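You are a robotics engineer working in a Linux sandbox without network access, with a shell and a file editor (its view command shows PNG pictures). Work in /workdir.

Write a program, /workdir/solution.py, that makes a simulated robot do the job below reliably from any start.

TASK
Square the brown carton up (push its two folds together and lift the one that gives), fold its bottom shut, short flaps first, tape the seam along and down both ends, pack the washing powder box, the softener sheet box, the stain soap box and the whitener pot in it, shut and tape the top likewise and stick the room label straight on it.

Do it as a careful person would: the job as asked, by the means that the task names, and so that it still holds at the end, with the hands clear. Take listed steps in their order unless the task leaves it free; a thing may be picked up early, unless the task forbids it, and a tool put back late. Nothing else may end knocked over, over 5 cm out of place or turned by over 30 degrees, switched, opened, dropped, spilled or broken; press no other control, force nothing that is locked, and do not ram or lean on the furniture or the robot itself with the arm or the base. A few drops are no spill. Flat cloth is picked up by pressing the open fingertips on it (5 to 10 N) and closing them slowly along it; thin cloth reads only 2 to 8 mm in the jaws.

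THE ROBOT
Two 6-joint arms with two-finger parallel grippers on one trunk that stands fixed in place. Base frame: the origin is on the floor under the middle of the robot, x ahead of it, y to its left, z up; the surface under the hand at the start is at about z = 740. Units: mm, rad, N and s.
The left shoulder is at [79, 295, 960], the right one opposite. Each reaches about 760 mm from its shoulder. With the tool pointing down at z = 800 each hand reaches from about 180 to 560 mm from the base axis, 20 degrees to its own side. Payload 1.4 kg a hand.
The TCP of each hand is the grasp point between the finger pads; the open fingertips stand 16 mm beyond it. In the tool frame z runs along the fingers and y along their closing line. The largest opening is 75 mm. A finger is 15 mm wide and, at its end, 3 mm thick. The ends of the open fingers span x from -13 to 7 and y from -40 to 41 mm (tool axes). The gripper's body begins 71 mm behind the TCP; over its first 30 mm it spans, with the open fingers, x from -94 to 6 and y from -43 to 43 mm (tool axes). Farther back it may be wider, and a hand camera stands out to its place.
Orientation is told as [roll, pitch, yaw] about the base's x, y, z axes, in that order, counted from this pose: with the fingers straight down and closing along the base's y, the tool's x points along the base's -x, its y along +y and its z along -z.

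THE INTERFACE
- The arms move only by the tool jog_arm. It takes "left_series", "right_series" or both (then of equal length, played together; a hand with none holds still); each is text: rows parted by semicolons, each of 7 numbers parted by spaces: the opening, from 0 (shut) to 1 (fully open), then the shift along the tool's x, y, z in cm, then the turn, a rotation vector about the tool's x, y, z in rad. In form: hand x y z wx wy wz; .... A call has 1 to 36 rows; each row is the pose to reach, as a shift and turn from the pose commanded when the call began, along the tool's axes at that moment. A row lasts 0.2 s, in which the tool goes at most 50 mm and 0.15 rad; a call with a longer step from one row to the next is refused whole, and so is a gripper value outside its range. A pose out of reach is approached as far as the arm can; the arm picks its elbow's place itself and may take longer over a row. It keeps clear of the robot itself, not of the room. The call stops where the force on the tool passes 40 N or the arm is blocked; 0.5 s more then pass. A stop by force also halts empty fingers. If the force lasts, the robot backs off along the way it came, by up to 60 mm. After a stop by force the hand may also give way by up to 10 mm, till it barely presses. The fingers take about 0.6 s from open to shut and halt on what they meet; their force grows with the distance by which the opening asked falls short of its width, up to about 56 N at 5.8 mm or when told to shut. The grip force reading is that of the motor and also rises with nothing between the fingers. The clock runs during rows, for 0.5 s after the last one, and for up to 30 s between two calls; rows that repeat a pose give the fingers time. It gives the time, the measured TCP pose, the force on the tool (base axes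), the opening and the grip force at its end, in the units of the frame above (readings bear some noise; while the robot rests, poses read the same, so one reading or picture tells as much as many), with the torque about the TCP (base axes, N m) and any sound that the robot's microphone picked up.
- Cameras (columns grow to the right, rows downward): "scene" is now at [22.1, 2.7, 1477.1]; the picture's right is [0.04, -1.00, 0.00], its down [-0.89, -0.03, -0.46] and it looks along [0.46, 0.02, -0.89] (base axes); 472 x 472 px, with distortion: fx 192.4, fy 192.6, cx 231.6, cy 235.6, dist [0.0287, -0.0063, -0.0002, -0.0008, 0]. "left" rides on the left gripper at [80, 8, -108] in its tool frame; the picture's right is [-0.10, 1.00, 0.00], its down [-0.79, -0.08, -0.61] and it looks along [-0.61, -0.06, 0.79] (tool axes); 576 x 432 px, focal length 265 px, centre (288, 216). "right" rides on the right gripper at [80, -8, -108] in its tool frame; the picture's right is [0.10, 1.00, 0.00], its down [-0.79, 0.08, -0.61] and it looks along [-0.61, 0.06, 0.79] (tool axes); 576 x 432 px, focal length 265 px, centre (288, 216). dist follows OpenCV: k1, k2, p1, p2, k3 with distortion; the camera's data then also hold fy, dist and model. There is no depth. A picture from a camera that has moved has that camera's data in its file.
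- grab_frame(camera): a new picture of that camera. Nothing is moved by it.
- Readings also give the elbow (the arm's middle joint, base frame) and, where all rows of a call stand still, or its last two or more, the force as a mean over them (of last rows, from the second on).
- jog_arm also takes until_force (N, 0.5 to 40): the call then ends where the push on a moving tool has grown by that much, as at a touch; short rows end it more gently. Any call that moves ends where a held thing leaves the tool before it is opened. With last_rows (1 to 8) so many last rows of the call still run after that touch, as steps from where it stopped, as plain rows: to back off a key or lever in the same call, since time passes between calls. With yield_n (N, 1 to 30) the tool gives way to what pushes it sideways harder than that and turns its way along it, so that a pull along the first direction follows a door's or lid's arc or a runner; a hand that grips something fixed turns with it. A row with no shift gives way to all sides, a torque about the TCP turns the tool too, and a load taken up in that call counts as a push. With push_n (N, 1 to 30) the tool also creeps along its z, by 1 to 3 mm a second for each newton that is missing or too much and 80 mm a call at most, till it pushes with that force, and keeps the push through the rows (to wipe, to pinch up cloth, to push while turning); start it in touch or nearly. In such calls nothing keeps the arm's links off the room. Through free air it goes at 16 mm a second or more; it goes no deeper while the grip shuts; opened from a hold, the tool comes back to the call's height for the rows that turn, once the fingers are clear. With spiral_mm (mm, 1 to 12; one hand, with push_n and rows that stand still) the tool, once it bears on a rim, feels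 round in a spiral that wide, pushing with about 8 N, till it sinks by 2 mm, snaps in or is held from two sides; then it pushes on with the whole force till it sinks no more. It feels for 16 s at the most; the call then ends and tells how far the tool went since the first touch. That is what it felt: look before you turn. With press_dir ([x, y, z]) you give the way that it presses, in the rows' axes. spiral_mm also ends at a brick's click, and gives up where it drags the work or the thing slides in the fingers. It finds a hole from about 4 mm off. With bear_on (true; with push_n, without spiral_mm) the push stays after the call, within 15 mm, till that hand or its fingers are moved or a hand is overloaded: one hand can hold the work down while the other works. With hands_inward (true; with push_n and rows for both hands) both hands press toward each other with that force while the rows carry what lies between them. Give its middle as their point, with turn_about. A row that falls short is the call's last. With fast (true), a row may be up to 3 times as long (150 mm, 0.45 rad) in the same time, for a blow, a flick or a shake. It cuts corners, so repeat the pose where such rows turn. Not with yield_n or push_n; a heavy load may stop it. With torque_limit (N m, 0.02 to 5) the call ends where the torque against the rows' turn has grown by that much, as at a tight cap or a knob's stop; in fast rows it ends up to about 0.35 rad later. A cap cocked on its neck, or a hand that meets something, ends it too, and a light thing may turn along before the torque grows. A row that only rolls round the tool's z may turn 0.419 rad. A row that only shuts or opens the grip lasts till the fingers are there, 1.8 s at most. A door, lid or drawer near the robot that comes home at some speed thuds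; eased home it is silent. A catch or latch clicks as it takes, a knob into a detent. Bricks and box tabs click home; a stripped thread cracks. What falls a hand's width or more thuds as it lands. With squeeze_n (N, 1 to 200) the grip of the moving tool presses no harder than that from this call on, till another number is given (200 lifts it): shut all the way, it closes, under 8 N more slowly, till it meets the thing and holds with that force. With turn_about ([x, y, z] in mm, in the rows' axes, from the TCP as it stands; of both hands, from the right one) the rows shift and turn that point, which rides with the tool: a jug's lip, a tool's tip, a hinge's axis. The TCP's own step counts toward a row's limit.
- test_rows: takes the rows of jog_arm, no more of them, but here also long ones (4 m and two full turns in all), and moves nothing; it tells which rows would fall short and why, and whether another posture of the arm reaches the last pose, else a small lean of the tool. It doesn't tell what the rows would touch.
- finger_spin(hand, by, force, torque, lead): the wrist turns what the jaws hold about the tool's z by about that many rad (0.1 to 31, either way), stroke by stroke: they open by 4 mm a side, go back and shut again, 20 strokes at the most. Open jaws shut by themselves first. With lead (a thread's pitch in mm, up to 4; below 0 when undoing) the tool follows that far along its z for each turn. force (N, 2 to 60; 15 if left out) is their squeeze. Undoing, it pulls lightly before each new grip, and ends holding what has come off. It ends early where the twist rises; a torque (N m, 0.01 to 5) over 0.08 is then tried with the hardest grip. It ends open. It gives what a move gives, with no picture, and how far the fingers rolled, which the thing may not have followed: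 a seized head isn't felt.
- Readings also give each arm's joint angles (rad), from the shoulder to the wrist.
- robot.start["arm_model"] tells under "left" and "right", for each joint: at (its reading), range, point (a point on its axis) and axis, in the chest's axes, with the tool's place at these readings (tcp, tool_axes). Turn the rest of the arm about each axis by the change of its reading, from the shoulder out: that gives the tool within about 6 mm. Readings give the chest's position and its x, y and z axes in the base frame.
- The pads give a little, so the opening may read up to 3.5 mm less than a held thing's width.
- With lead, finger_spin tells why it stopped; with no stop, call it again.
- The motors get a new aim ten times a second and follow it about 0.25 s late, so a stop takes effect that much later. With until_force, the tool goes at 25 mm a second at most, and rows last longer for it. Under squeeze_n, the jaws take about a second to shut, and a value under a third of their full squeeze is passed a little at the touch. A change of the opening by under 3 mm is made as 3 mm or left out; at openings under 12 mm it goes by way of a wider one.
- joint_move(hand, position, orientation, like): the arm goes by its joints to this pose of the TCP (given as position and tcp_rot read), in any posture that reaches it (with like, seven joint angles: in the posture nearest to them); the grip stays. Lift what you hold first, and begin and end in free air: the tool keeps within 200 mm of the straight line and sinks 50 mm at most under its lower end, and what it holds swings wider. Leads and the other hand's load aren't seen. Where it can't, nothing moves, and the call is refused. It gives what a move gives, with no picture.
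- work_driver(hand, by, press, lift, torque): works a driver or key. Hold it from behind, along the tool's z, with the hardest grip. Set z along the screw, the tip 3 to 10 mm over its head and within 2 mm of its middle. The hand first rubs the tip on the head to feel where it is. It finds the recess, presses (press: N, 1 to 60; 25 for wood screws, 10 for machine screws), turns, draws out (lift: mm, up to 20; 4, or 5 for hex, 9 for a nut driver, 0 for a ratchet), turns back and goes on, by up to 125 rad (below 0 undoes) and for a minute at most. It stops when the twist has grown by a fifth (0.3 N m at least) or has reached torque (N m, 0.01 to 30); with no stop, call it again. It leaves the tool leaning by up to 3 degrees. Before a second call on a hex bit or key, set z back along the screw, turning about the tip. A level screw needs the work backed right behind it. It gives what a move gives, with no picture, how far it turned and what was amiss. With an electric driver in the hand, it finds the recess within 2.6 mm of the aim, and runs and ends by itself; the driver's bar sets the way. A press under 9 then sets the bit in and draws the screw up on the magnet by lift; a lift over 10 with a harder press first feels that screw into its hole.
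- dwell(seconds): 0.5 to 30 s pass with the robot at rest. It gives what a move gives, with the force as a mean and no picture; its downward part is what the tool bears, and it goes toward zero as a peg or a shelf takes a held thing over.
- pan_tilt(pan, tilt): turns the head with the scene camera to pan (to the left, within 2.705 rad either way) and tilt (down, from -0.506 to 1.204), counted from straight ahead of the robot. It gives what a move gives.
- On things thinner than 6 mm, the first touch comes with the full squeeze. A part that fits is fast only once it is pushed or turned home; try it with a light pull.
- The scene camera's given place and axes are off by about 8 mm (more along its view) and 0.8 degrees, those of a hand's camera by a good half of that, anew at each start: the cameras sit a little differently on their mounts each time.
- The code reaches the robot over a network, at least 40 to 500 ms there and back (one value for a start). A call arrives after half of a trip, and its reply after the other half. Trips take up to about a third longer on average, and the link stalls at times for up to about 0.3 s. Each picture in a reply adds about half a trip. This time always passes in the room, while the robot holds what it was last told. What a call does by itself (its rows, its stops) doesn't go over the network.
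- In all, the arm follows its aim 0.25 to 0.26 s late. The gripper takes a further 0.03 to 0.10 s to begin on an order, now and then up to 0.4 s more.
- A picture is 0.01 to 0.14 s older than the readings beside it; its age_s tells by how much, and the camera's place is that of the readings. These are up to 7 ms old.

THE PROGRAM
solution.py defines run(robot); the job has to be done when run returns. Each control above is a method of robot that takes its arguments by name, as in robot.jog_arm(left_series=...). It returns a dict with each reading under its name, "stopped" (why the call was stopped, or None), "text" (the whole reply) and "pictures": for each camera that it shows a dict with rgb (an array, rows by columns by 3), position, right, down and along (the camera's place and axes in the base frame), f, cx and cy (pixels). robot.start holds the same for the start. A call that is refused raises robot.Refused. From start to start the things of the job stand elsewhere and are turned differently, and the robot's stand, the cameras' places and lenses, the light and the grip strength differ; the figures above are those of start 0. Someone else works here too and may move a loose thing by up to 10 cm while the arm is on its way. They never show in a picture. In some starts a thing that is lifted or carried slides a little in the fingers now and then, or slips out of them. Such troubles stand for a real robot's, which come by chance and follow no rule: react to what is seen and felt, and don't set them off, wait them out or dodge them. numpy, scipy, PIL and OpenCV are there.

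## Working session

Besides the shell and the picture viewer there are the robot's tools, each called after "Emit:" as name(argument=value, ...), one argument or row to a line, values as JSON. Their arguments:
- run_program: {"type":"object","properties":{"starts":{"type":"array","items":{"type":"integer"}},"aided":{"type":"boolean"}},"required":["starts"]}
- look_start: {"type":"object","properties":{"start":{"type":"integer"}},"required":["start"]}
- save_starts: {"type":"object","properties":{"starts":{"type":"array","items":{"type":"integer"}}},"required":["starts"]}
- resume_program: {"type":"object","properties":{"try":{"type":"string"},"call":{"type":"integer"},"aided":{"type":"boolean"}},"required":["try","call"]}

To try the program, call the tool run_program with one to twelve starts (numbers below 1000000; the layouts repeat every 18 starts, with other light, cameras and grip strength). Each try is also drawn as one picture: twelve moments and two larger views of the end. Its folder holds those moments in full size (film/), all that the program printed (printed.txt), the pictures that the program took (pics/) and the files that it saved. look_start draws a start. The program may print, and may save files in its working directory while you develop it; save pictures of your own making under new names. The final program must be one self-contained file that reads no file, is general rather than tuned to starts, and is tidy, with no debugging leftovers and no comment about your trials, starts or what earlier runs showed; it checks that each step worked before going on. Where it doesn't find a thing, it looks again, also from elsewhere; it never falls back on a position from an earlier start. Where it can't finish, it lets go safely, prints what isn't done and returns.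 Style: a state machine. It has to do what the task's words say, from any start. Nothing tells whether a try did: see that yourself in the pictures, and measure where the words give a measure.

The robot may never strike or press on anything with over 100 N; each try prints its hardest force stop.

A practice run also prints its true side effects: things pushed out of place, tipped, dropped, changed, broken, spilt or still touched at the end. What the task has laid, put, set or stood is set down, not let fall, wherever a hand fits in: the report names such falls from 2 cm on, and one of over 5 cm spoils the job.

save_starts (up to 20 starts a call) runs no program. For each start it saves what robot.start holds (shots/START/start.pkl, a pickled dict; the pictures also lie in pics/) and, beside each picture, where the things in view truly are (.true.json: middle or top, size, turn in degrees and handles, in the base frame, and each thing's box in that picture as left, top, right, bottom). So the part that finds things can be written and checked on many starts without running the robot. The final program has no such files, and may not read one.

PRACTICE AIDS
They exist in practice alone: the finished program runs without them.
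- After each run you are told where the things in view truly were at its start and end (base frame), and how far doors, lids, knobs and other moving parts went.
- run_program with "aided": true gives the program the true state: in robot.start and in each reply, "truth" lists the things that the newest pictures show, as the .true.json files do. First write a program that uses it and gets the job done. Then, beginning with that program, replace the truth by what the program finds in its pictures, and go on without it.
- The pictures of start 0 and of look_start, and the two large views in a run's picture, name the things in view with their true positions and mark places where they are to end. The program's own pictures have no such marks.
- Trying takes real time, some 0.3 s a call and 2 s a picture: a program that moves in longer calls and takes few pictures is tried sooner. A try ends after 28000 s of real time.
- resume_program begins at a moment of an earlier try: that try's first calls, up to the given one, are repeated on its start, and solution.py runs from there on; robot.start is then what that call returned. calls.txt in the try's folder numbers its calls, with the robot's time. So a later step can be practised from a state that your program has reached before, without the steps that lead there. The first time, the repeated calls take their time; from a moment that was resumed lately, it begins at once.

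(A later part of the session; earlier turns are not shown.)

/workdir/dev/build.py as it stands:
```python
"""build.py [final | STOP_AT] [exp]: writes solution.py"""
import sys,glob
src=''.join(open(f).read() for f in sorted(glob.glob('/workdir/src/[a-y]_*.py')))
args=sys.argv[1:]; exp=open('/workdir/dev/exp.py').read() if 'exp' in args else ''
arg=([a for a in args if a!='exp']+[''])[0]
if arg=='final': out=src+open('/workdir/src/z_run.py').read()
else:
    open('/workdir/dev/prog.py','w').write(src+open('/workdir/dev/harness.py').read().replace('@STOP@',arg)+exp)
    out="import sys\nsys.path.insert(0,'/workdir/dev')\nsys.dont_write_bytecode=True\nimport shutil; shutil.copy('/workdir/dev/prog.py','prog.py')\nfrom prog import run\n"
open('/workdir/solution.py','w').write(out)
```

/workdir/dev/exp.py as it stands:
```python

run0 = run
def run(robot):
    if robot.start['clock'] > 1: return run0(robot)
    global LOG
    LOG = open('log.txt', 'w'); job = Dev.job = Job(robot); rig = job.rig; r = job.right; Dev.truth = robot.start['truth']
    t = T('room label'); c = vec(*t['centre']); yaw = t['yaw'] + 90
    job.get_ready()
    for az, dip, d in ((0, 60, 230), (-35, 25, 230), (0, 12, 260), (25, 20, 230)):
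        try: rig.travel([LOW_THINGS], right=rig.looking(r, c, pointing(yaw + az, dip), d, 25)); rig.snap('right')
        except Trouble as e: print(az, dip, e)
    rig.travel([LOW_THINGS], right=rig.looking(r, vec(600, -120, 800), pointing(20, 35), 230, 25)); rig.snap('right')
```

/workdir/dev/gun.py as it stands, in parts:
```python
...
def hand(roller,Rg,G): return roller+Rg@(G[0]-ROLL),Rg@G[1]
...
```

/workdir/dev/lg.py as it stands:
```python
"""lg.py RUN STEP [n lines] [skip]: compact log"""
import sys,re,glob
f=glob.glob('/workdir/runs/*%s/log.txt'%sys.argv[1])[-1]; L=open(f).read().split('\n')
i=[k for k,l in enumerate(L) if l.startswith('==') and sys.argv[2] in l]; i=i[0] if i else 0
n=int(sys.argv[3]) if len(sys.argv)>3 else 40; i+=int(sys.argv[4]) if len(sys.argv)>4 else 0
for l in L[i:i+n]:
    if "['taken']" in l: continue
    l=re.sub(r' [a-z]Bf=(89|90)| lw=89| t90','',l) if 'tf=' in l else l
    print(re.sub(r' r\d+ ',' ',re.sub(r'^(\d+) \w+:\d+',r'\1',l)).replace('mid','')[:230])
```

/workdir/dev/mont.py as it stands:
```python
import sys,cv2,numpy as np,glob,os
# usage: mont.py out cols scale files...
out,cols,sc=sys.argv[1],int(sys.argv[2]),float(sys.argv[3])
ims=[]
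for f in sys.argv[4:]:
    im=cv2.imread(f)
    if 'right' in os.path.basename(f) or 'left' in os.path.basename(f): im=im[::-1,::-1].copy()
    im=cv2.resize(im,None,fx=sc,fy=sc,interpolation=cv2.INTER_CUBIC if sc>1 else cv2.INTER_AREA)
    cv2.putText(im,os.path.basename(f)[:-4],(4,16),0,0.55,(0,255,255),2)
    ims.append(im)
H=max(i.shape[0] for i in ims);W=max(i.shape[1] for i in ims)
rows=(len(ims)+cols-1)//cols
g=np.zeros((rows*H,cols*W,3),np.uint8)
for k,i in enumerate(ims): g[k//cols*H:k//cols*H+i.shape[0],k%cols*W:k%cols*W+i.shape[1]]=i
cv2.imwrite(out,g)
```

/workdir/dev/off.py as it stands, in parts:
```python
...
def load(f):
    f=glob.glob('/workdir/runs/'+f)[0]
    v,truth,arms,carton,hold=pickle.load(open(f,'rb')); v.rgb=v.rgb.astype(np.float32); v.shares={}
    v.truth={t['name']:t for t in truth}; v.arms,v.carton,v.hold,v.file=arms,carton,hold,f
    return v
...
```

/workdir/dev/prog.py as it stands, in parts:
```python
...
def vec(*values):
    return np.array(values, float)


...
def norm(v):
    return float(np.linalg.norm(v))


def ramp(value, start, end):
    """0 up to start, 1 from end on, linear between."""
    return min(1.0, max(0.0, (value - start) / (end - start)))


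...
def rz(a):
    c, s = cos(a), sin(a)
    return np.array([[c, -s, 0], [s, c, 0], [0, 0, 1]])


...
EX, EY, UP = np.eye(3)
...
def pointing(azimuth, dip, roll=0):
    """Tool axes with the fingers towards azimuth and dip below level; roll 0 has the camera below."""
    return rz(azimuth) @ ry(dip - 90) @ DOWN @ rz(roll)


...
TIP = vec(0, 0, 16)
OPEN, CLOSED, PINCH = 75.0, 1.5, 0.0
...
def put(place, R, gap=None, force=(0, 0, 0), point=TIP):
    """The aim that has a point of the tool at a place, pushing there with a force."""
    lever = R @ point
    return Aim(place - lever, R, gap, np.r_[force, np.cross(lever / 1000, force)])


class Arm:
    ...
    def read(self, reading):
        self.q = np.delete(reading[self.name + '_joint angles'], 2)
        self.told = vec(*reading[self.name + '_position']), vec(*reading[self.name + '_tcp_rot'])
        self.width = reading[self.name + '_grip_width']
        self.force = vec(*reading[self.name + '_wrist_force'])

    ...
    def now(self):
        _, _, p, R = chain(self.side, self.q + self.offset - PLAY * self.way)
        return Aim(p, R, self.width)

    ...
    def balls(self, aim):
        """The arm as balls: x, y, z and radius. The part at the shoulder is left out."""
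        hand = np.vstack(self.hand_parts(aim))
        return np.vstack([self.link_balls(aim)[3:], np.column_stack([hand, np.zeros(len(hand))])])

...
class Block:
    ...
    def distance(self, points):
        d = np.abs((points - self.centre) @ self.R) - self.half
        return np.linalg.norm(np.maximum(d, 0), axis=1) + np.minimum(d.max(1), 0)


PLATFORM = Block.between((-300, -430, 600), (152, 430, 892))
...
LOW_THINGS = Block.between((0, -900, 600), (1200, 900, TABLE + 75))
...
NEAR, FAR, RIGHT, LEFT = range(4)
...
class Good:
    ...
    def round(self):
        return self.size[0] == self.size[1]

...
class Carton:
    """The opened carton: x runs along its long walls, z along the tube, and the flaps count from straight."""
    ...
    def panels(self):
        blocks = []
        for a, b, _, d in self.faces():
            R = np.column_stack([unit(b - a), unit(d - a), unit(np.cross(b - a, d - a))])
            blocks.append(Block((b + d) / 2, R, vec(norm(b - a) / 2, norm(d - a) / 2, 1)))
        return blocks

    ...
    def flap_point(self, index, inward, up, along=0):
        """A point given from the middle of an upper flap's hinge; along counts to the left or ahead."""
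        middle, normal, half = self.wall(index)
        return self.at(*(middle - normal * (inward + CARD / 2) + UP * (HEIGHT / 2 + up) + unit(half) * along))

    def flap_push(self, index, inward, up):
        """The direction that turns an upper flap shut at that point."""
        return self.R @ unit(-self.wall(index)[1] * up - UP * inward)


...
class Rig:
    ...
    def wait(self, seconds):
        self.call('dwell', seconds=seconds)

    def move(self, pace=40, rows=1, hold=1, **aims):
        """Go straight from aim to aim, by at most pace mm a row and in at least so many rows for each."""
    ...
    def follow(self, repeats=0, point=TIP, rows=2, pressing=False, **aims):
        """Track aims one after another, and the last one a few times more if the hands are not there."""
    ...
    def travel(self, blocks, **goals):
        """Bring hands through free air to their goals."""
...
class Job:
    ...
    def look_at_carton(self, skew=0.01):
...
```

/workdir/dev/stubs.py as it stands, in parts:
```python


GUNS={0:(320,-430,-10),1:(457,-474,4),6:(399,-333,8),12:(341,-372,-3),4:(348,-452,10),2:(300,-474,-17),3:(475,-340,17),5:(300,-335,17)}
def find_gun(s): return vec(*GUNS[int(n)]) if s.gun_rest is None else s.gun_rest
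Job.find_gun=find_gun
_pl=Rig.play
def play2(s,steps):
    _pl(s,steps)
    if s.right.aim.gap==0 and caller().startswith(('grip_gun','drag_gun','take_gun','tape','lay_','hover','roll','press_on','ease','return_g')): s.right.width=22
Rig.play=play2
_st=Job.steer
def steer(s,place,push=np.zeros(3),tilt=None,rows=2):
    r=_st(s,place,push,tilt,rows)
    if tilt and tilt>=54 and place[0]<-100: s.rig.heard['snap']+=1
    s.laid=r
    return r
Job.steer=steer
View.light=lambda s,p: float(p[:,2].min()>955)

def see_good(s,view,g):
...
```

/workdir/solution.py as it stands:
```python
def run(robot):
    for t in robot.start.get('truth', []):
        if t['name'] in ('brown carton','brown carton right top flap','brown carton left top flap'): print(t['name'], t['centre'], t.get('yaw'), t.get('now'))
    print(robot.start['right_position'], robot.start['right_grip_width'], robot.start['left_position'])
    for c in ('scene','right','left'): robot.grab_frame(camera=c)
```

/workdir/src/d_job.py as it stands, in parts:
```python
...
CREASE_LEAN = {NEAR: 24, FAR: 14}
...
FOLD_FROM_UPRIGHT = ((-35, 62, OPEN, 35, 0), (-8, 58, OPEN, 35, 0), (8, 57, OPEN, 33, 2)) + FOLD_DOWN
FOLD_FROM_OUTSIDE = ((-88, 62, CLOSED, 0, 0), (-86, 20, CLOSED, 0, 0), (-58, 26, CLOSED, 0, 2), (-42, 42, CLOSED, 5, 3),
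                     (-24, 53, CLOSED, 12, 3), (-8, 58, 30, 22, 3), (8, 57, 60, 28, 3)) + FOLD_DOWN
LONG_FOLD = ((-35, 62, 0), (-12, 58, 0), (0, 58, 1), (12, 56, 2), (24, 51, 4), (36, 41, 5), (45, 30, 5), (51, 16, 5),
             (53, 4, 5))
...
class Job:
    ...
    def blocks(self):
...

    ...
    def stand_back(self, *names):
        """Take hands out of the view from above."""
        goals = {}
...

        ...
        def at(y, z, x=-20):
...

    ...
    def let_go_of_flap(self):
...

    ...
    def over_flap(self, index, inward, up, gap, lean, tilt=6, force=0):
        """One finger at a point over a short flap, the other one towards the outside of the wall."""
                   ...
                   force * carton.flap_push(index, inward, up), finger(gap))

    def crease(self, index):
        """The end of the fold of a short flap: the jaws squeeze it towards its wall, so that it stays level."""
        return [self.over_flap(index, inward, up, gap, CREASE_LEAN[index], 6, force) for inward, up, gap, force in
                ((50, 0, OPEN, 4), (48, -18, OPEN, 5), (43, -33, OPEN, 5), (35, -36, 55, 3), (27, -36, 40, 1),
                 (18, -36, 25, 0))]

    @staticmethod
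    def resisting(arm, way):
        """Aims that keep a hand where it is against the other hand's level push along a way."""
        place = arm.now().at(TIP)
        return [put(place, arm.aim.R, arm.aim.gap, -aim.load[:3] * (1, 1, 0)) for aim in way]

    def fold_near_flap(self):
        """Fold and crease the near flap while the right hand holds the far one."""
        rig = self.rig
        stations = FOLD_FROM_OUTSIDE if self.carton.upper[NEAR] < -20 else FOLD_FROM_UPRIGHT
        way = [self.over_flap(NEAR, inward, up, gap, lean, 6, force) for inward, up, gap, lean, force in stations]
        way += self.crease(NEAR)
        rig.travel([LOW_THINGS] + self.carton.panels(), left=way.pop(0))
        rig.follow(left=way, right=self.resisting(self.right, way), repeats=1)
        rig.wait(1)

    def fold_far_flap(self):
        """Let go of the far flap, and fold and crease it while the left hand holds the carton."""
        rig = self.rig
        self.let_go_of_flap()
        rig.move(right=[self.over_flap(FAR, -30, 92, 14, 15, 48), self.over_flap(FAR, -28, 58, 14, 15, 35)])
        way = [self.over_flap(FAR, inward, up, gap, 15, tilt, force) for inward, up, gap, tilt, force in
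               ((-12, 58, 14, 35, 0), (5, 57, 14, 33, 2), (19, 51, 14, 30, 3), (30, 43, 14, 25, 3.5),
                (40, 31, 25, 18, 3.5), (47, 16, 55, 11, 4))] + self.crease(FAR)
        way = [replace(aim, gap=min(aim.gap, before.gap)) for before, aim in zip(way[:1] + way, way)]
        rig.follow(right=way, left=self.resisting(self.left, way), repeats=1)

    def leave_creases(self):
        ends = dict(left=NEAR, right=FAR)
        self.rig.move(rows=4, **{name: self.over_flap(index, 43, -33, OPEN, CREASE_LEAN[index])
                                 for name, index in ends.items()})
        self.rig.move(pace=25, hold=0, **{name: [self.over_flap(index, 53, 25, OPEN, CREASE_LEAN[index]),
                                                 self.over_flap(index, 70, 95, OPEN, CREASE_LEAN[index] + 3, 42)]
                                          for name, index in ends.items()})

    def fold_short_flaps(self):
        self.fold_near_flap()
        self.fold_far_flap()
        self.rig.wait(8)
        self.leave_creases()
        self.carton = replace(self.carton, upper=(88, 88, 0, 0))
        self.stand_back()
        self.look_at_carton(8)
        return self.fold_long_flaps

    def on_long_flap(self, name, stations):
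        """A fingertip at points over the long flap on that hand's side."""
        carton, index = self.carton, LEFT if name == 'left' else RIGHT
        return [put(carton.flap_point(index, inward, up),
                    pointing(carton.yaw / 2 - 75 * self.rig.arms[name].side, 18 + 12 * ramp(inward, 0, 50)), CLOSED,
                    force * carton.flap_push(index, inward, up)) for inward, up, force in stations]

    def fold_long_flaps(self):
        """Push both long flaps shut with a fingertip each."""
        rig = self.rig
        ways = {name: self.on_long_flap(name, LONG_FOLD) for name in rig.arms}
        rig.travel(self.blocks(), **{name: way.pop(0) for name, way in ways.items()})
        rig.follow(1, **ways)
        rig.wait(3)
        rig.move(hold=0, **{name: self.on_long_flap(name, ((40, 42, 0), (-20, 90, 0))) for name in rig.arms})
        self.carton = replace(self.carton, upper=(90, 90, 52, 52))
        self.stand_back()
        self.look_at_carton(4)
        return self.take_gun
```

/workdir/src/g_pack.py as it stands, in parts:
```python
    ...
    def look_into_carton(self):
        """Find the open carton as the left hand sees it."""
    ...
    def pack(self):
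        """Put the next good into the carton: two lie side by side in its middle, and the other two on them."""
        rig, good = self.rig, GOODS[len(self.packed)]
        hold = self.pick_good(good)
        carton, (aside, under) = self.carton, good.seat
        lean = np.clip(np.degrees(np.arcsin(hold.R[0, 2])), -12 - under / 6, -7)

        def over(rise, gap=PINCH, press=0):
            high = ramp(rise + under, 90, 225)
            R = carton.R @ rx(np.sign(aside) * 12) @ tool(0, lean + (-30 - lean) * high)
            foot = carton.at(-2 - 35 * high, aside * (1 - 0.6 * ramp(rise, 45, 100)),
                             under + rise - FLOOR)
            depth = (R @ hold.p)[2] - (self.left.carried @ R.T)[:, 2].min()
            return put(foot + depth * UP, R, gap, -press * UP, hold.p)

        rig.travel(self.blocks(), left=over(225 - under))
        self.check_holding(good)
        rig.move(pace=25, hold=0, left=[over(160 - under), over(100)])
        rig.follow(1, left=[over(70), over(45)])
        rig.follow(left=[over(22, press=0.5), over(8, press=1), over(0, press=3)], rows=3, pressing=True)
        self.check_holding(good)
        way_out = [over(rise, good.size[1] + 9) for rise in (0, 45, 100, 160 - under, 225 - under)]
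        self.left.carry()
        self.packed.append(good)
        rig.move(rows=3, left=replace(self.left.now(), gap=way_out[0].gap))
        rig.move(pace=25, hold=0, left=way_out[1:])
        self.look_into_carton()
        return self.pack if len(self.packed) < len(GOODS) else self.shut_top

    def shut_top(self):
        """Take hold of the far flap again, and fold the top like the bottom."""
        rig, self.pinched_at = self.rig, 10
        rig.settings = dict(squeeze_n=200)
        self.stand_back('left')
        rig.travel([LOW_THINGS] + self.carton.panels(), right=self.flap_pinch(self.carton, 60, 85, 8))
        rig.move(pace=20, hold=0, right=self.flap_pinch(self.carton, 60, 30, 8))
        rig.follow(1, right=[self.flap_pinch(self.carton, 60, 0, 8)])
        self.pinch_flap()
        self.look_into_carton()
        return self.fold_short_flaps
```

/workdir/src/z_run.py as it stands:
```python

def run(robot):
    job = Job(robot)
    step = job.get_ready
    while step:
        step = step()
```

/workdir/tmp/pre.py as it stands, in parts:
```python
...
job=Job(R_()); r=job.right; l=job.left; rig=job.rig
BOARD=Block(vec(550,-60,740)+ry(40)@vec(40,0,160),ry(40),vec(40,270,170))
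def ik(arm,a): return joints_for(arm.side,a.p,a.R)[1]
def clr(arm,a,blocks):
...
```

```bash
cd /workdir && ls runs/108_start4/pics | tail -6; python dev/mont.py tmp/m.jpg 2 1.0 $(ls runs/108_start4/pics/*right.png | tail -1) $(ls runs/108_start4/pics/*left.png | tail -1)
```

```text
459_scene.json
459_scene.png
460_right.json
460_right.png
461_left.json
461_left.png
```

View /workdir/tmp/m.jpg

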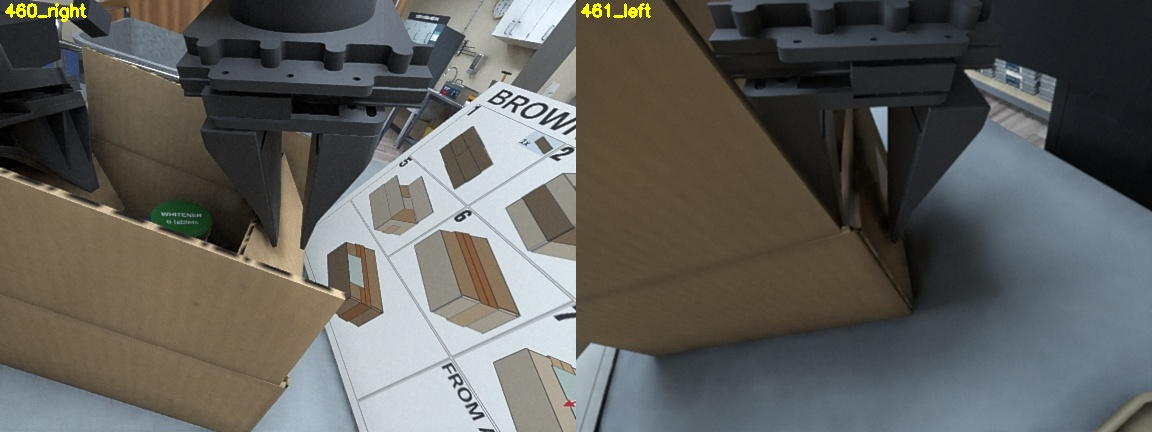

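Emit:
resume_program(
  try="106_start4",
  call=413,
  aided=true,
)

```text
start 4: the program ran to its end; ended at 741 s after 3 calls; force stops 0; side effects: kit carton left is still touched; kit carton left top is still touched; kit carton right top is still touched; picture: runs/109_start4/film.png
truly, at the start (base frame, mm): brown carton middle [338.0, -48.0, 742.0], turned -110.0 degrees; washing powder box middle [328.0, 229.0, 760.0], turned 9.0 degrees; brown carton inside top [299.0, -34.0, 818.0], turned -110.0 degrees; softener sheet box middle [315.0, 313.0, 757.0], turned 9.0 degrees; stain soap box middle [259.0, 397.0, 757.0], turned 9.0 degrees; whitener pot middle [344.0, 410.0, 764.0], turned 9.0 degrees; room label middle [580.0, -457.0, 815.0], turned -79.0 degrees; brown carton left wall middle [350.0, -15.0, 748.0], turned to 2.0 degrees (shut 90.0, open 0.0); brown carton back wall middle [287.0, -189.0, 751.0], turned to 178.0 degrees (shut 90.0, open 0.0); brown carton front bottom flap middle [257.0, -19.0, 742.0], turned to 0.0 degrees (shut 90.0, open 0.0); brown carton left bottom flap middle [273.0, 13.0, 748.0], turned to 0.0 degrees (shut 90.0, open 0.0); brown carton front top flap middle [419.0, -78.0, 742.0], turned to 0.0 degrees (shut 90.0, open 0.0); brown carton left top flap middle [428.0, -43.0, 748.0], turned to 0.0 degrees (shut 90.0, open 0.0); brown carton back bottom flap middle [206.0, -160.0, 751.0], turned to 0.0 degrees (shut 90.0, open 0.0); brown carton back top flap middle [368.0, -219.0, 751.0], turned to 0.0 degrees (shut 90.0, open 0.0); goods tray middle [315.0, 316.0, 746.0], turned 9.0 degrees
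truly, at the end (base frame, mm): brown carton middle [418.0, 55.0, 790.0], turned -22.0 degrees; softener sheet box middle [374.0, -47.0, 760.0], turned -21.0 degrees; stain soap box middle [385.0, -50.0, 786.0], turned 67.0 degrees; whitener pot middle [406.0, 15.0, 799.0], turned 7.0 degrees; brown carton right top flap middle [462.0, -45.0, 820.0], turned to 112.0 degrees (shut 90.0, open 0.0); brown carton left top flap middle [303.0, 18.0, 800.0], turned to 153.6 degrees (shut 90.0, open 0.0); brown carton left wall middle [287.0, 24.0, 790.0], turned to 89.0 degrees (shut 90.0, open 0.0); brown carton right wall middle [495.0, -58.0, 790.0], turned to 89.0 degrees (shut 90.0, open 0.0); brown carton left bottom flap middle [323.0, 11.0, 745.0], turned to 89.8 degrees (shut 90.0, open 0.0); brown carton right bottom flap middle [459.0, -44.0, 745.0], turned to 89.8 degrees (shut 90.0, open 0.0); brown carton front top flap middle [418.0, 55.0, 876.0], turned to 0.2 degrees (shut 90.0, open 0.0); brown carton back top flap middle [364.0, -88.0, 876.0], turned to 0.8 degrees (shut 90.0, open 0.0); brown carton back wall middle [364.0, -89.0, 790.0], turned to 91.0 degrees (shut 90.0, open 0.0); carton leaflet middle [664.0, -112.0, 873.0], turned -88.0 degrees; goods tray middle [315.0, 316.0, 746.0], turned 9.0 degrees; red tape gun middle [345.0, -448.0, 769.0], turned 47.0 degrees
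truly, parts that move: brown carton left wall turns from 90 (shut) to 0 (open) degrees: 2 at the start, 2 to 89 on the way, 89 at the end; brown carton back wall turns from 90 (shut) to 0 (open) degrees: 178 at the start, 91 to 178 on the way, 91 at the end; brown carton front bottom flap turns from 90 (shut) to 0 (open) degrees: 0 at the start, 0 to 0 on the way, 0 at the end; brown carton left bottom flap turns from 90 (shut) to 0 (open) degrees: 0 at the start, 0 to 89.8 on the way, 89.8 at the end; brown carton front top flap turns from 90 (shut) to 0 (open) degrees: 0 at the start, 0 to 0.2 on the way, 0.2 at the end; brown carton left top flap turns from 90 (shut) to 0 (open) degrees: 0 at the start, 0 to 153.6 on the way, 153.6 at the end; brown carton back bottom flap turns from 90 (shut) to 0 (open) degrees: 0 at the start, 0 to 0 on the way, 0 at the end; brown carton back top flap turns from 90 (shut) to 0 (open) degrees: 0 at the start, 0 to 0.8 on the way, 0.8 at the end
brown carton [418.0, 55.0, 790.0] -22.0 None
brown carton right top flap [462.0, -45.0, 820.0] None 111.0
brown carton left top flap [303.0, 18.0, 800.0] None 153.5
[492.6, -70.0, 853.6] 74.5 [299.6, 54.4, 811.7]
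```

```bash
cd /workdir && python dev/build.py && cat solution.py
```

```text
import sys
sys.path.insert(0,'/workdir/dev')
sys.dont_write_bytecode=True
import shutil; shutil.copy('/workdir/dev/prog.py','prog.py')
from prog import run
```

Emit:
resume_program(
  try="106_start4",
  call=382,
  aided=true,
)

```text
start 4: the program ran to its end; ended at 774 s after 47 calls; force stops 0; side effects: kit carton back top is still touched; kit carton front top is still touched; picture: runs/110_start4/film.png
truly, at the start (base frame, mm): brown carton middle [338.0, -48.0, 742.0], turned -110.0 degrees; washing powder box middle [328.0, 229.0, 760.0], turned 9.0 degrees; brown carton inside top [299.0, -34.0, 818.0], turned -110.0 degrees; softener sheet box middle [315.0, 313.0, 757.0], turned 9.0 degrees; stain soap box middle [259.0, 397.0, 757.0], turned 9.0 degrees; whitener pot middle [344.0, 410.0, 764.0], turned 9.0 degrees; room label middle [580.0, -457.0, 815.0], turned -79.0 degrees; brown carton left wall middle [350.0, -15.0, 748.0], turned to 2.0 degrees (shut 90.0, open 0.0); brown carton back wall middle [287.0, -189.0, 751.0], turned to 178.0 degrees (shut 90.0, open 0.0); brown carton front bottom flap middle [257.0, -19.0, 742.0], turned to 0.0 degrees (shut 90.0, open 0.0); brown carton left bottom flap middle [273.0, 13.0, 748.0], turned to 0.0 degrees (shut 90.0, open 0.0); brown carton front top flap middle [419.0, -78.0, 742.0], turned to 0.0 degrees (shut 90.0, open 0.0); brown carton left top flap middle [428.0, -43.0, 748.0], turned to 0.0 degrees (shut 90.0, open 0.0); brown carton back bottom flap middle [206.0, -160.0, 751.0], turned to 0.0 degrees (shut 90.0, open 0.0); brown carton back top flap middle [368.0, -219.0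, 751.0], turned to 0.0 degrees (shut 90.0, open 0.0); goods tray middle [315.0, 316.0, 746.0], turned 9.0 degrees
truly, at the end (base frame, mm): brown carton middle [432.0, 57.0, 790.0], turned -21.0 degrees; washing powder box middle [422.0, 17.0, 763.0], turned -26.0 degrees; brown carton inside top [404.0, -15.0, 748.0], turned -21.0 degrees; stain soap box middle [403.0, -50.0, 786.0], turned 68.0 degrees; whitener pot middle [420.0, 17.0, 799.0], turned 7.0 degrees; room label middle [580.0, -457.0, 815.0], turned -79.0 degrees; brown carton back top flap middle [380.0, -84.0, 876.0], turned to 5.2 degrees (shut 90.0, open 0.0); brown carton front top flap middle [430.0, 50.0, 876.0], turned to 10.4 degrees (shut 90.0, open 0.0); brown carton back wall middle [379.0, -88.0, 790.0], turned to 91.0 degrees (shut 90.0, open 0.0); brown carton right top flap middle [476.0, -43.0, 847.0], turned to 69.6 degrees (shut 90.0, open 0.0); brown carton left top flap middle [337.0, 12.0, 833.0], turned to 92.4 degrees (shut 90.0, open 0.0); brown carton back bottom flap middle [393.0, -52.0, 742.0], turned to 90.0 degrees (shut 90.0, open 0.0); brown carton front bottom flap middle [418.0, 21.0, 742.0], turned to 90.0 degrees (shut 90.0, open 0.0); brown carton left wall middle [301.0, 25.0, 790.0], turned to 89.0 degrees (shut 90.0, open 0.0); brown carton right wall middle [510.0, -56.0, 790.0], turned to 89.0 degrees (shut 90.0, open 0.0); brown carton left bottom flap middle [337.0, 12.0, 745.0], turned to 89.7 degrees (shut 90.0, open 0.0)
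truly, parts that move: brown carton left wall turns from 90 (shut) to 0 (open) degrees: 2 at the start, 2 to 89 on the way, 89 at the end; brown carton back wall turns from 90 (shut) to 0 (open) degrees: 178 at the start, 91 to 178 on the way, 91 at the end; brown carton front bottom flap turns from 90 (shut) to 0 (open) degrees: 0 at the start, 0 to 90.2 on the way, 90 at the end; brown carton left bottom flap turns from 90 (shut) to 0 (open) degrees: 0 at the start, 0 to 90 on the way, 89.7 at the end; brown carton front top flap turns from 90 (shut) to 0 (open) degrees: 0 at the start, -1.1 to 10.4 on the way, 10.4 at the end; brown carton left top flap turns from 90 (shut) to 0 (open) degrees: 0 at the start, -57.2 to 152.1 on the way, 92.4 at the end; brown carton back bottom flap turns from 90 (shut) to 0 (open) degrees: 0 at the start, 0 to 90.3 on the way, 90 at the end; brown carton back top flap turns from 90 (shut) to 0 (open) degrees: 0 at the start, 0 to 5.2 on the way, 5.2 at the end
resume 106_start4/ck_382_fold_short_flaps.sig 0.01
fold_long_flaps: something is in the way of a hand
TROUBLE 429 fold_long_flaps something is in the way of a hand mid(405,-15,790) y-21 t90 bBf=90 btf=5 fBf=90 ftf=10 lBf=89 ltf=92 lw=89 rtf=69
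fold_short_flaps@382 fold_long_flaps@424 end@429 clock 774 real 134 mid(405,-15,790) y-21 t90 bBf=90 btf=5 fBf=90 ftf=10 lBf=89 ltf=92 lw=89 rtf=69
```

```bash
cd /workdir && python dev/lg.py 110_start4 fold_short_flaps 34 20 | cut -c1-170
```

```text
  # 402 ['stopped in row 1 (left hand): the held thing left the tool; the commanded pose is now the measured one']
403 r[528,-18,884] e[0,0,0] w30 F10 (406,-15,790) y-15 ltf=149 rtf=-5
404 r[527,-81,927] e[8,-2,-1] w30 F4 (406,-15,790) y-15 ltf=149 rtf=-5
405 r[535,-63,903] e[0,1,4] w14 F10 (406,-15,790) y-15 ltf=149 rtf=-5
406 r[528,-61,899] e[9,-2,0] w14 F11 l[314,68,796] e[-4,6,-6] w24 F6 (406,-15,790) y-15 ltf=150
407 r[506,-60,897] e[8,-4,-2] w13 F11 l[315,69,797] e[-3,7,-6] w24 F5 (405,-15,790) y-17 ltf=149 rtf=15
408 r[488,-56,891] e[6,-5,-3] w13 F13 l[315,69,797] e[-1,8,-5] w24 F4 (404,-15,790) y-17 ltf=149 rtf=29
409 r[477,-59,888] e[5,-9,1] w13 F9 l[314,71,797] e[-2,10,-6] w24 F3 (400,-18,790) y-19 ltf=149 rtf=34
410 r[468,-55,878] e[2,-5,3] w13 F9 l[314,70,796] e[-2,11,-6] w24 F9 (400,-18,790) y-19 ltf=150 rtf=47
411 r[479,-54,866] e[3,2,5] w25 F9 l[313,70,796] e[-3,12,-7] w24 F8 (399,-18,790) y-19 ltf=150 rtf=55
412 r[482,-57,849] e[1,7,3] w55 F11 l[312,70,795] e[-5,13,-9] w24 F8 (399,-18,790) y-20 ltf=151 rtf=82
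413 r[489,-62,831] e[4,8,3] w75 F6 l[312,69,794] e[-6,13,-10] w24 F6 (399,-19,790) y-20 ltf=151 rtf=105
414 r[493,-64,822] e[4,9,9] w75 F9 l[311,69,795] e[-8,14,-12] w24 F6 (399,-19,790) y-20 ltf=152 rtf=116
415 r[492,-65,820] e[6,9,16] w55 F12 l[314,66,795] e[-7,12,-13] w24 F6 (403,-20,790) y-18 ltf=151 rtf=116
416 r[493,-65,821] e[7,11,25] w41 F12 l[315,66,796] e[-6,11,-13] w24 F3 (405,-21,790) y-17 ltf=151 rtf=116
417 r[499,-65,827] e[13,12,39] w25 F14 l[316,67,796] e[-5,10,-14] w24 F4 (404,-21,790) y-17 ltf=150 rtf=116
418 r[498,-65,826] e[16,13,49] w25 F20 l[315,67,796] e[-4,9,-14] w24 F8 (404,-21,790) y-17 ltf=150 rtf=116
419 dwell  (404,-21,790) y-17 ltf=150 rtf=116
420 l[313,75,782] e[-5,11,-10] w75 F6 r[502,-64,841] e[11,3,25] w75 F11 (404,-21,790) y-17 ltf=133 rtf=96
421 l[338,55,895] e[-2,15,-23] w74 F5 r[467,-47,939] e[-2,-4,-7] w75 F9 (404,-20,790) y-18 ltf=92 rtf=69
422 joint_move  
   fit see_carto:1227 [ -1.9 -13.9  -3.5   0. ] 60 / 83 (404,-20,790) y-18 ltf=92 rtf=69
   seen [401.7 -15.1 792. ] yaw -18.0 corner 90.0 [88,88,0,0] wash[419,13,763]y-22t0 stai[403,-55,786]y72t0 whit[417,13,799]y11t0
== 424 fold_long_flaps clock 766
425 l[429,101,879] e[-7,13,-23] w7 F3 r[368,-119,901] e[-1,0,-1] w2 F5 (404,-20,790) y-18 ltf=92 rtf=69
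426 l[417,76,873] e[-12,10,-25] w2 F8 r[371,-97,895] e[-4,-1,-3] w2 F6 (404,-20,790) y-18 ltf=92 rtf=69
427 l[426,63,885] e[-5,14,-28] w2 F5 r[380,-87,897] e[-2,-3,-3] w2 F8 (403,-22,790) y-17 btf=4 ftf=4 ltf=92 rtf=69
428 l[434,55,892] e[8,23,-27] w2 F9 r[382,-83,887] e[-3,-12,-11] w2 F13 (402,-18,790) y-19 btf=5 ftf=10 ltf=92 rtf=69
429 l[439,55,886] e[24,41,-31] w2 F16 r[374,-79,866] e[-15,-25,-33] w2 F18 (405,-15,790) y-21 btf=5 ftf=10 ltf=92 rtf=69
TROUBLE something is in the way of a hand
```

```bash
cd /workdir && python - <<'EOF'
p='src/d_job.py'; s=open(p).read()
a=s.index("    @staticmethod\n    def resisting(arm, way):")
s=s[:a]+'''    @staticmethod
    def resisting(arm, way):
        """Aims that keep a hand where it is, bearing down as it does, against the other hand's level push."""
        place, own = arm.now().at(TIP), arm.aim.load[2] * UP
        return [put(place, arm.aim.R, arm.aim.gap, own - aim.load[:3] * (1, 1, 0)) for aim in way]

    def fold_near_flap(self):
        """Fold and crease the near flap while the right hand holds the far one."""
        rig = self.rig
        stations = FOLD_FROM_OUTSIDE if self.carton.upper[NEAR] < -20 else FOLD_FROM_UPRIGHT
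        way = [self.over_flap(NEAR, inward, up, gap, lean, 6, force) for inward, up, gap, lean, force in stations]
        way += self.crease(NEAR)
        rig.travel([LOW_THINGS] + self.carton.panels(), left=way.pop(0))
        rig.follow(left=way, right=self.resisting(self.right, way), repeats=1)
        rig.wait(1)

    def on_far_flap(self, stations):
        return [self.over_flap(FAR, inward, up, gap, 15, tilt, force) for inward, up, gap, tilt, force in stations]

    def fold_far_flap(self, ending):
        """Let go of the far flap and fold it while the left hand holds the carton."""
        rig, way = self.rig, self.on_far_flap(FAR_FOLD) + ending
        self.let_go_of_flap()
        rig.move(right=way[:2])
        way = [replace(aim, gap=min(aim.gap, before.gap)) for before, aim in zip(way[1:], way[2:])]
        rig.follow(right=way, left=self.resisting(self.left, way), repeats=1)

    def leave_creases(self, **ends):
        self.rig.move(rows=4, **{name: self.over_flap(index, 43, -33, OPEN, CREASE_LEAN[index])
                                 for name, index in ends.items()})
        self.rig.move(pace=25, hold=0, **{name: [self.over_flap(index, 53, 25, OPEN, CREASE_LEAN[index]),
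                                                 self.over_flap(index, 70, 95, OPEN, CREASE_LEAN[index] + 3, 42)]
                                          for name, index in ends.items()})
        self.carton = replace(self.carton, upper=(90, 90, 0, 0))
        self.stand_back(*ends)
        self.look_at_carton(8)

    def fold_short_flaps(self):
        self.fold_near_flap()
        self.fold_far_flap(self.on_far_flap(FAR_OPENING) + self.crease(FAR))
        self.rig.wait(8)
        self.leave_creases(left=NEAR, right=FAR)
        return self.fold_long_flaps

    def on_long_flap(self, name, stations, along=0):
        """A fingertip at points over the long flap on that hand's side."""
        carton, index = self.carton, LEFT if name == 'left' else RIGHT
        return [put(carton.flap_point(index, inward, up, along),
                    pointing(carton.yaw / 2 - 75 * self.rig.arms[name].side, 18 + 12 * ramp(inward, 0, 50)), CLOSED,
                    force * carton.flap_push(index, inward, up)) for inward, up, force in stations]

    def fold_long_flaps(self):
        """Push both long flaps shut at once with a fingertip each, so that the light carton stays where it is."""
        ways = {name: self.on_long_flap(name, LONG_FOLD) for name in self.rig.arms}
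        self.rig.travel(self.blocks(), **{name: way.pop(0) for name, way in ways.items()})
        self.rig.follow(1, **ways)
        return self.leave_long_flaps()

    def leave_long_flaps(self, along=0):
        rig = self.rig
        rig.wait(3)
        rig.move(hold=0, **{name: self.on_long_flap(name, ((40, 42, 0), (-20, 90, 0)), along) for name in rig.arms})
        self.carton = replace(self.carton, upper=(90, 90, 52, 52))
        self.stand_back()
        self.look_at_carton(4)
        return self.take_gun
'''
s=s.replace("""LONG_FOLD = (""","""# The same over the far flap: inward, up, opening, tilt and force.
FAR_FOLD = ((-30, 92, 14, 48, 0), (-28, 58, 14, 35, 0), (-12, 58, 14, 35, 0), (5, 57, 14, 33, 2), (19, 51, 14, 30, 3),
            (30, 43, 14, 25, 3.5))
FAR_OPENING = ((40, 31, 25, 18, 3.5), (47, 16, 55, 11, 4))
FAR_HOLDING = ((42, 31, 14, 18, 3.5), (49, 16, 14, 13, 4), (49, 2, 14, 11, 4.5), (42, -9, 14, 10, 5.5))
LONG_FOLD = (""")
open(p,'w').write(s)
p='src/g_pack.py'; s=open(p).read()
s=s.replace("foot = carton.at(-2 - 35 * high,","foot = carton.at(15 - 52 * high,")
s=s.replace('''        """Take hold of the far flap again, and fold the top like the bottom."""''','''        """Take hold of the far flap again."""''')
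s=s.replace("""        self.look_into_carton()
        return self.fold_short_flaps
""","""        self.look_into_carton()
        return self.fold_short_top_flaps

    def fold_short_top_flaps(self):
        \"\"\"The goods leave no room to crease the far flap, so the right hand keeps it down.\"\"\"
        self.fold_near_flap()
        self.fold_far_flap(self.on_far_flap(FAR_HOLDING))
        self.leave_creases(left=NEAR)
        return self.fold_long_top_flaps

    def fold_long_top_flaps(self):
        \"\"\"Fold the left flap over the short ones, and bear down on it while the right one is folded.\"\"\"
        rig, along = self.rig, 25
        way = self.on_long_flap('left', LONG_FOLD + ((50, 2, 10),), along)
        rig.travel(self.blocks(), left=way[0])
        rig.follow(left=way[1:7], right=self.resisting(self.right, way[1:7]))
        rig.move(pace=25, hold=0, right=self.on_far_flap(((50, 30, 14, 16, 0), (60, 100, 14, 42, 0))))
        rig.follow(left=way[7:], pressing=True)
        self.carton = replace(self.carton, upper=(90, 90, 0, 90))
        way = self.on_long_flap('right', LONG_FOLD, along)
        rig.travel(self.blocks(), right=way[0])
        rig.follow(1, right=way[1:], left=self.resisting(self.left, way[1:]))
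        return self.leave_long_flaps(along)
""")
open(p,'w').write(s)
EOF
python dev/build.py && BOX=1 FROM=pack python dev/dry2.py 4 | grep -v "box" ; FROM=pack python dev/dry2.py 9 | tail -12
```

```text
    plan take_uppe:1245 ['right'] spare -2
    leave_cre:1357 arms 32
    fold_long:1884 arms 11
    hover:1532 r room 2
    hover:1532 r room 5
get_ready@0 calibrate@5 place_flat@39 open_carton@48 stand_up@74 square_up@81 fold_short_flaps@91 fold_long_flaps@125 take_gun@138 tape_far_end@156 tape_seam@175 tape_near_end@201 lay_gun_down@218 tip_over@224 turn_upright@245 bend_near_flap_out@252 pack@269 pack@291 pack@310 pack@329 shut_top@348 fold_short_top_flaps@356 fold_long_top_flaps@389 take_gun@413 tape_far_end@421 tape_seam@439 tape_near_end@465 lay_gun_down@482 return_gun@488 end@498 clock 953 real 12  
    plan take_uppe:1245 ['right'] spare -2Traceback (most recent call last):
  File "/workdir/dev/dry2.py", line 25, in <module>
    os.chdir('/tmp'); run(rb)
                      ~~~^^^^
  File "/workdir/dev/prog.py", line 2053, in run
    try: step = job.advance(step) if hasattr(job, 'advance') else step()
                ~~~~~~~~~~~^^^^^^
  File "/workdir/dev/prog.py", line 1897, in advance
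    return step()
  File "/workdir/dev/prog.py", line 1468, in take_gun
    place = self.find_gun()
  File "<string>", line 4, in find_gun
KeyError: 9
```

```bash
cd /workdir && sed -n '1357p;1884p' dev/prog.py; cat dev/dry2.py; cat > tmp/q1.py <<'EOF'
exec(open('/workdir/tmp/pre.py').read())
job.carton=Carton(vec(402,-15,792),rz(-18)); job.packed=[1]
def gap(a,b):
    A,B=l.balls(a),r.balls(b); D=np.linalg.norm(A[:,None,:3]-B[None,:,:3],axis=2)-A[:,None,3]-B[None,:,3]; i,j=np.unravel_index(D.argmin(),D.shape); return round(D.min()),i,len(A),j
hold=job.on_far_flap(FAR_HOLDING)[-1]
for along in (25,0,-25):
    way=job.on_long_flap('left',LONG_FOLD,along)
    print(along,[gap(a,hold)[0] for a in way], [gap(way[6],b) for b in job.on_far_flap(((50, 30, 14, 16, 0), (55,65,14,29,0),(60, 100, 14, 42, 0)))])
for st in ((43,-33,OPEN,24),(53,25,OPEN,24),(70,95,OPEN,27,42),(60,60,OPEN,25,24),(50,95,OPEN,27,42),(50,60,OPEN,25,24)): print(st,gap(job.over_flap(NEAR,*st),hold))
EOF
cat tmp/pre.py; python tmp/q1.py
```

```text
        self.rig.move(pace=25, hold=0, **{name: [self.over_flap(index, 53, 25, OPEN, CREASE_LEAN[index]),
        rig.move(pace=25, hold=0, right=self.on_far_flap(((50, 30, 14, 16, 0), (60, 100, 14, 42, 0))))
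"""dry2.py start [first step]: geometric dry run; the arms do as told and things are where they are expected"""
import os,sys,pickle,json,glob; os.environ['DRY']='1'; sys.dont_write_bytecode=True; sys.path.insert(0,'/workdir/dev')
import prog; from prog import *
n=sys.argv[1] if len(sys.argv)>1 else '0'
class Fake:
    class Refused(Exception): pass
    def __init__(s): s.start=pickle.load(open(f'/workdir/shots/{n}/start.pkl','rb')); s.t=0
    def __getattr__(s,c):
        def f(**k):
            s.t+=k.get('seconds',.65)+.2*max(k.get(h+'_series','').count(';')+1 for h in ('left','right')); Dev.clock=s.t
            return dict(text='clock',stopped=None,pictures=s.start['pictures'])
        return f
_p=Rig.play
def play(s,steps):
    _p(s,steps)
    for a in s.arms.values(): a.q=joints_for(a.side,a.aim.p,a.aim.R)[0]-a.offset+PLAY*a.way; a.width=a.aim.gap or 2.6
Rig.play=play
rb=Fake(); TR={t['name']:t for f in glob.glob(f'/workdir/shots/{n}/pics/*true.json') for t in json.load(open(f))['things']}
def find_flat(s,v):
    if s.spot is not None: return vec(400,-60,0)
    c=TR.get('brown carton',dict(centre=[470,-60,0],yaw=-90)); a=c['yaw']+90; return np.r_[(vec(*c['centre'])-75*rz(a)[:,1])[:2],a]
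Job.find_flat=find_flat; Job.map_table=lambda s,v:setattr(s.rig,'fixed',[PLATFORM,MAST,Block(vec(550,-60,740)+ry(40)@vec(40,0,160),ry(40),vec(40,270,170))])
prog.fingertips=lambda v:np.zeros((2,2)); prog.best_overlap=lambda s,c:min(c,key=norm)
if os.path.exists('/workdir/dev/stubs.py'): exec(open('/workdir/dev/stubs.py').read())
os.chdir('/tmp'); run(rb)
import os,sys; os.environ['DRY']='1'; sys.dont_write_bytecode=True; sys.path.insert(0,'/workdir/dev')
from prog import *
import pickle
st=pickle.load(open('/workdir/shots/0/start.pkl','rb'))
class R_: start=st
job=Job(R_()); r=job.right; l=job.left; rig=job.rig
BOARD=Block(vec(550,-60,740)+ry(40)@vec(40,0,160),ry(40),vec(40,270,170))
def ik(arm,a): return joints_for(arm.side,a.p,a.R)[1]
def clr(arm,a,blocks):
    B=arm.balls(a); return min((b.distance(B[:,:3])-B[:,3]).min() for b in blocks)
25 [68, 47, 37, 26, 17, 7, 3, 8, 12] [(19, np.int64(83), 159, np.int64(98)), (38, np.int64(92), 159, np.int64(98)), (65, np.int64(70), 159, np.int64(23))]
0 [66, 44, 33, 23, 16, 13, 9, 9, 15] [(29, np.int64(82), 159, np.int64(98)), (51, np.int64(95), 159, np.int64(98)), (74, np.int64(35), 159, np.int64(23))]
-25 [73, 53, 43, 35, 30, 27, 24, 22, 25] [(39, np.int64(47), 159, np.int64(98)), (56, np.int64(95), 159, np.int64(98)), (89, np.int64(35), 159, np.int64(23))]
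(43, -33, 75.0, 24) (85, np.int64(47), 159, np.int64(107))
(53, 25, 75.0, 24) (62, np.int64(45), 159, np.int64(96))
(70, 95, 75.0, 27, 42) (33, np.int64(25), 159, np.int64(96))
(60, 60, 75.0, 25, 24) (51, np.int64(33), 159, np.int64(96))
(50, 95, 75.0, 27, 42) (53, np.int64(25), 159, np.int64(96))
(50, 60, 75.0, 25, 24) (61, np.int64(33), 159, np.int64(96))
```

```bash
cd /workdir && cat > tmp/q1.py <<'EOF'
exec(open('/workdir/tmp/pre.py').read())
def gap(a,b):
    A,B=l.balls(a),r.balls(b); D=np.linalg.norm(A[:,None,:3]-B[None,:,:3],axis=2)-A[:,None,3]-B[None,:,3]; return round(D.min())
for cy,yaw in ((-15,-18),(-55,-22),(25,-12)):
  job.carton=c=Carton(vec(402,cy,792),rz(yaw)); job.packed=[1]
  hold=job.on_far_flap(FAR_HOLDING)[-1]; ups=job.on_far_flap(((50, 30, 14, 16, 0), (55,65,14,29,0),(60, 100, 14, 42, 0)))
  for az in (75,60):
   for roll in (0,-60,-90,60,90):
    for along in (0,-30):
        way=[put(c.flap_point(LEFT,i,u,along),pointing(c.yaw/2-az,18+12*ramp(i,0,50),roll),CLOSED) for i,u,f in LONG_FOLD]
        g=[gap(a,hold) for a in way[:7]]+[gap(way[6],b) for b in ups]
        if min(g)>35: print(cy,az,roll,along,g,'ik %.2f'%min(ik(l,a) for a in way),'clr %d'%min(clr(l,a,[PLATFORM,BOARD,LOW_THINGS]) for a in way))
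EOF
python tmp/q1.py
```

```text
-15 75 -90 -30 [79, 60, 50, 42, 38, 37, 36, 70, 91, 104] ik 0.32 clr 25
-15 75 60 -30 [78, 61, 52, 46, 43, 45, 47, 70, 91, 111] ik 0.12 clr 23
-15 75 90 -30 [79, 60, 51, 43, 40, 43, 46, 69, 94, 109] ik -0.44 clr 25
-15 60 -90 -30 [78, 61, 52, 44, 40, 40, 42, 75, 94, 108] ik 0.50 clr 25
-15 60 60 -30 [75, 58, 51, 46, 44, 48, 52, 73, 90, 109] ik 0.38 clr 23
-15 60 90 -30 [78, 61, 52, 45, 41, 45, 50, 74, 95, 110] ik 0.06 clr 25
-55 75 -90 -30 [79, 60, 50, 42, 38, 37, 37, 71, 92, 104] ik 0.36 clr 25
-55 75 60 -30 [77, 60, 52, 46, 44, 46, 48, 70, 91, 111] ik 0.27 clr 23
-55 75 90 -30 [79, 60, 51, 44, 41, 43, 46, 70, 94, 109] ik -0.28 clr 25
-55 60 -90 -30 [78, 61, 52, 45, 40, 41, 43, 75, 95, 109] ik 0.57 clr 25
-55 60 60 -30 [75, 58, 50, 45, 44, 48, 52, 73, 90, 108] ik 0.47 clr 23
-55 60 90 -30 [77, 61, 53, 45, 42, 45, 50, 75, 95, 110] ik 0.12 clr 25
25 75 60 -30 [78, 61, 52, 46, 43, 45, 46, 69, 91, 110] ik -0.05 clr 23
25 75 90 -30 [79, 60, 50, 43, 40, 43, 45, 68, 94, 108] ik -0.62 clr 25
25 60 -90 -30 [78, 61, 52, 44, 40, 40, 41, 74, 94, 107] ik 0.45 clr 25
25 60 60 -30 [76, 59, 51, 46, 44, 47, 51, 72, 90, 109] ik 0.28 clr 23
25 60 90 -30 [78, 61, 52, 44, 41, 45, 49, 73, 95, 110] ik -0.01 clr 25
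```

```bash
cd /workdir && python - <<'EOF'
p='src/d_job.py'; s=open(p).read()
s=s.replace('''    def on_long_flap(self, name, stations, along=0):
        """A fingertip at points over the long flap on that hand's side."""
        carton, index = self.carton, LEFT if name == 'left' else RIGHT
        return [put(carton.flap_point(index, inward, up, along),
                    pointing(carton.yaw / 2 - 75 * self.rig.arms[name].side, 18 + 12 * ramp(inward, 0, 50)), CLOSED,
                    force * carton.flap_push(index, inward, up)) for inward, up, force in stations]
''','''    def on_long_flap(self, name, stations):
        """A fingertip at points over the long flap on that hand's side. On top, the left one avoids the right hand."""
        carton, index = self.carton, LEFT if name == 'left' else RIGHT
        along, azimuth, roll = (0, 75, 0) if name == 'right' else (-30, -60, 60) if self.packed else (0, -75, 0)
        return [put(carton.flap_point(index, inward, up, along),
                    pointing(carton.yaw / 2 + azimuth, 18 + 12 * ramp(inward, 0, 50), roll), CLOSED,
                    force * carton.flap_push(index, inward, up)) for inward, up, force in stations]
''')
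s=s.replace("def leave_long_flaps(self, along=0):","def leave_long_flaps(self):").replace("(-20, 90, 0)), along) for","(-20, 90, 0))) for")
s=s.replace("self.over_flap(index, 70, 95, OPEN, CREASE_LEAN[index] + 3, 42)]","self.over_flap(index, 70 if len(ends) > 1 else 45, 95, OPEN,\n                                                                CREASE_LEAN[index] + 3, 42)]")
open(p,'w').write(s)
p='src/g_pack.py'; s=open(p).read()
s=s.replace("rig, along = self.rig, 25\n","rig = self.rig\n").replace(", along)",")").replace("leave_long_flaps(along)","leave_long_flaps()")
open(p,'w').write(s)
EOF
python dev/build.py && FROM=pack python dev/dry2.py 4; cat > tmp/q1.py <<'EOF'
exec(open('/workdir/tmp/pre.py').read())
job.carton=c=Carton(vec(402,-15,792),rz(-18)); job.packed=[1]
way=job.on_long_flap('left',LONG_FOLD+((50,2,10),))
print(way[0].R.round(2))
for (i,u,f),a in zip(LONG_FOLD,way):
    th=max(0,np.degrees(np.arctan2(i,u)))
    P=replace(c,upper=(90,100,0,th)).panels(); B=l.balls(a); d=np.min([b.distance(B[:,:3])-B[:,3] for b in P],axis=0); far=np.linalg.norm(B[:,:3]-a.at(TIP),axis=1)>25
    print(i,u,round(th),round(d.min()),round(d[far].min()),B[far][d[far].argmin(),:3]-a.at(TIP))
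EOF
python tmp/q1.py
```

```text
    plan take_uppe:1245 ['right'] spare -2
    stand_bac:1122 arms 54
    fold_long:1885 arms 51
    fold_long:1885 arms 45
    fold_long:1885 arms 43
    fold_long:1885 arms 45
    fold_long:1885 arms 50
    fold_long:1891 arms 46
    fold_long:1891 arms 41
    leave_lon:1390 arms 50
    hover:1534 r room 2
    hover:1534 r room 5
    tape_seam:1615 arms 53
get_ready@0 calibrate@5 place_flat@39 open_carton@48 stand_up@74 square_up@81 fold_short_flaps@91 fold_long_flaps@125 take_gun@138 tape_far_end@156 tape_seam@175 tape_near_end@201 lay_gun_down@218 tip_over@224 turn_upright@245 bend_near_flap_out@252 pack@269 pack@291 pack@310 pack@329 shut_top@348 fold_short_top_flaps@356 fold_long_top_flaps@389 take_gun@413 tape_far_end@421 tape_seam@439 tape_near_end@465 lay_gun_down@482 return_gun@488 end@498 clock 958 real 9  
[[ 0.8  0.6  0.3]
 [ 0.5 -0.1 -0.9]
 [-0.5  0.8 -0.3]]
-35 62 0 22 28 [-41.8  10.5  14.4]
-12 58 0 -1 5 [-41.8  10.5  14.4]
0 58 0 -1 5 [-61.   20.9  21.6]
12 56 12 -1 3 [-41.5   9.8  15.6]
24 51 25 -1 -1 [-41.2   9.   16.8]
36 41 41 -1 3 [-40.9   8.2  17.9]
45 30 56 -1 8 [-40.6   7.6  18.7]
51 16 73 -1 4 [-11.4  29.2   1.6]
53 4 86 -1 -1 [-11.4  29.2   1.6]
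```

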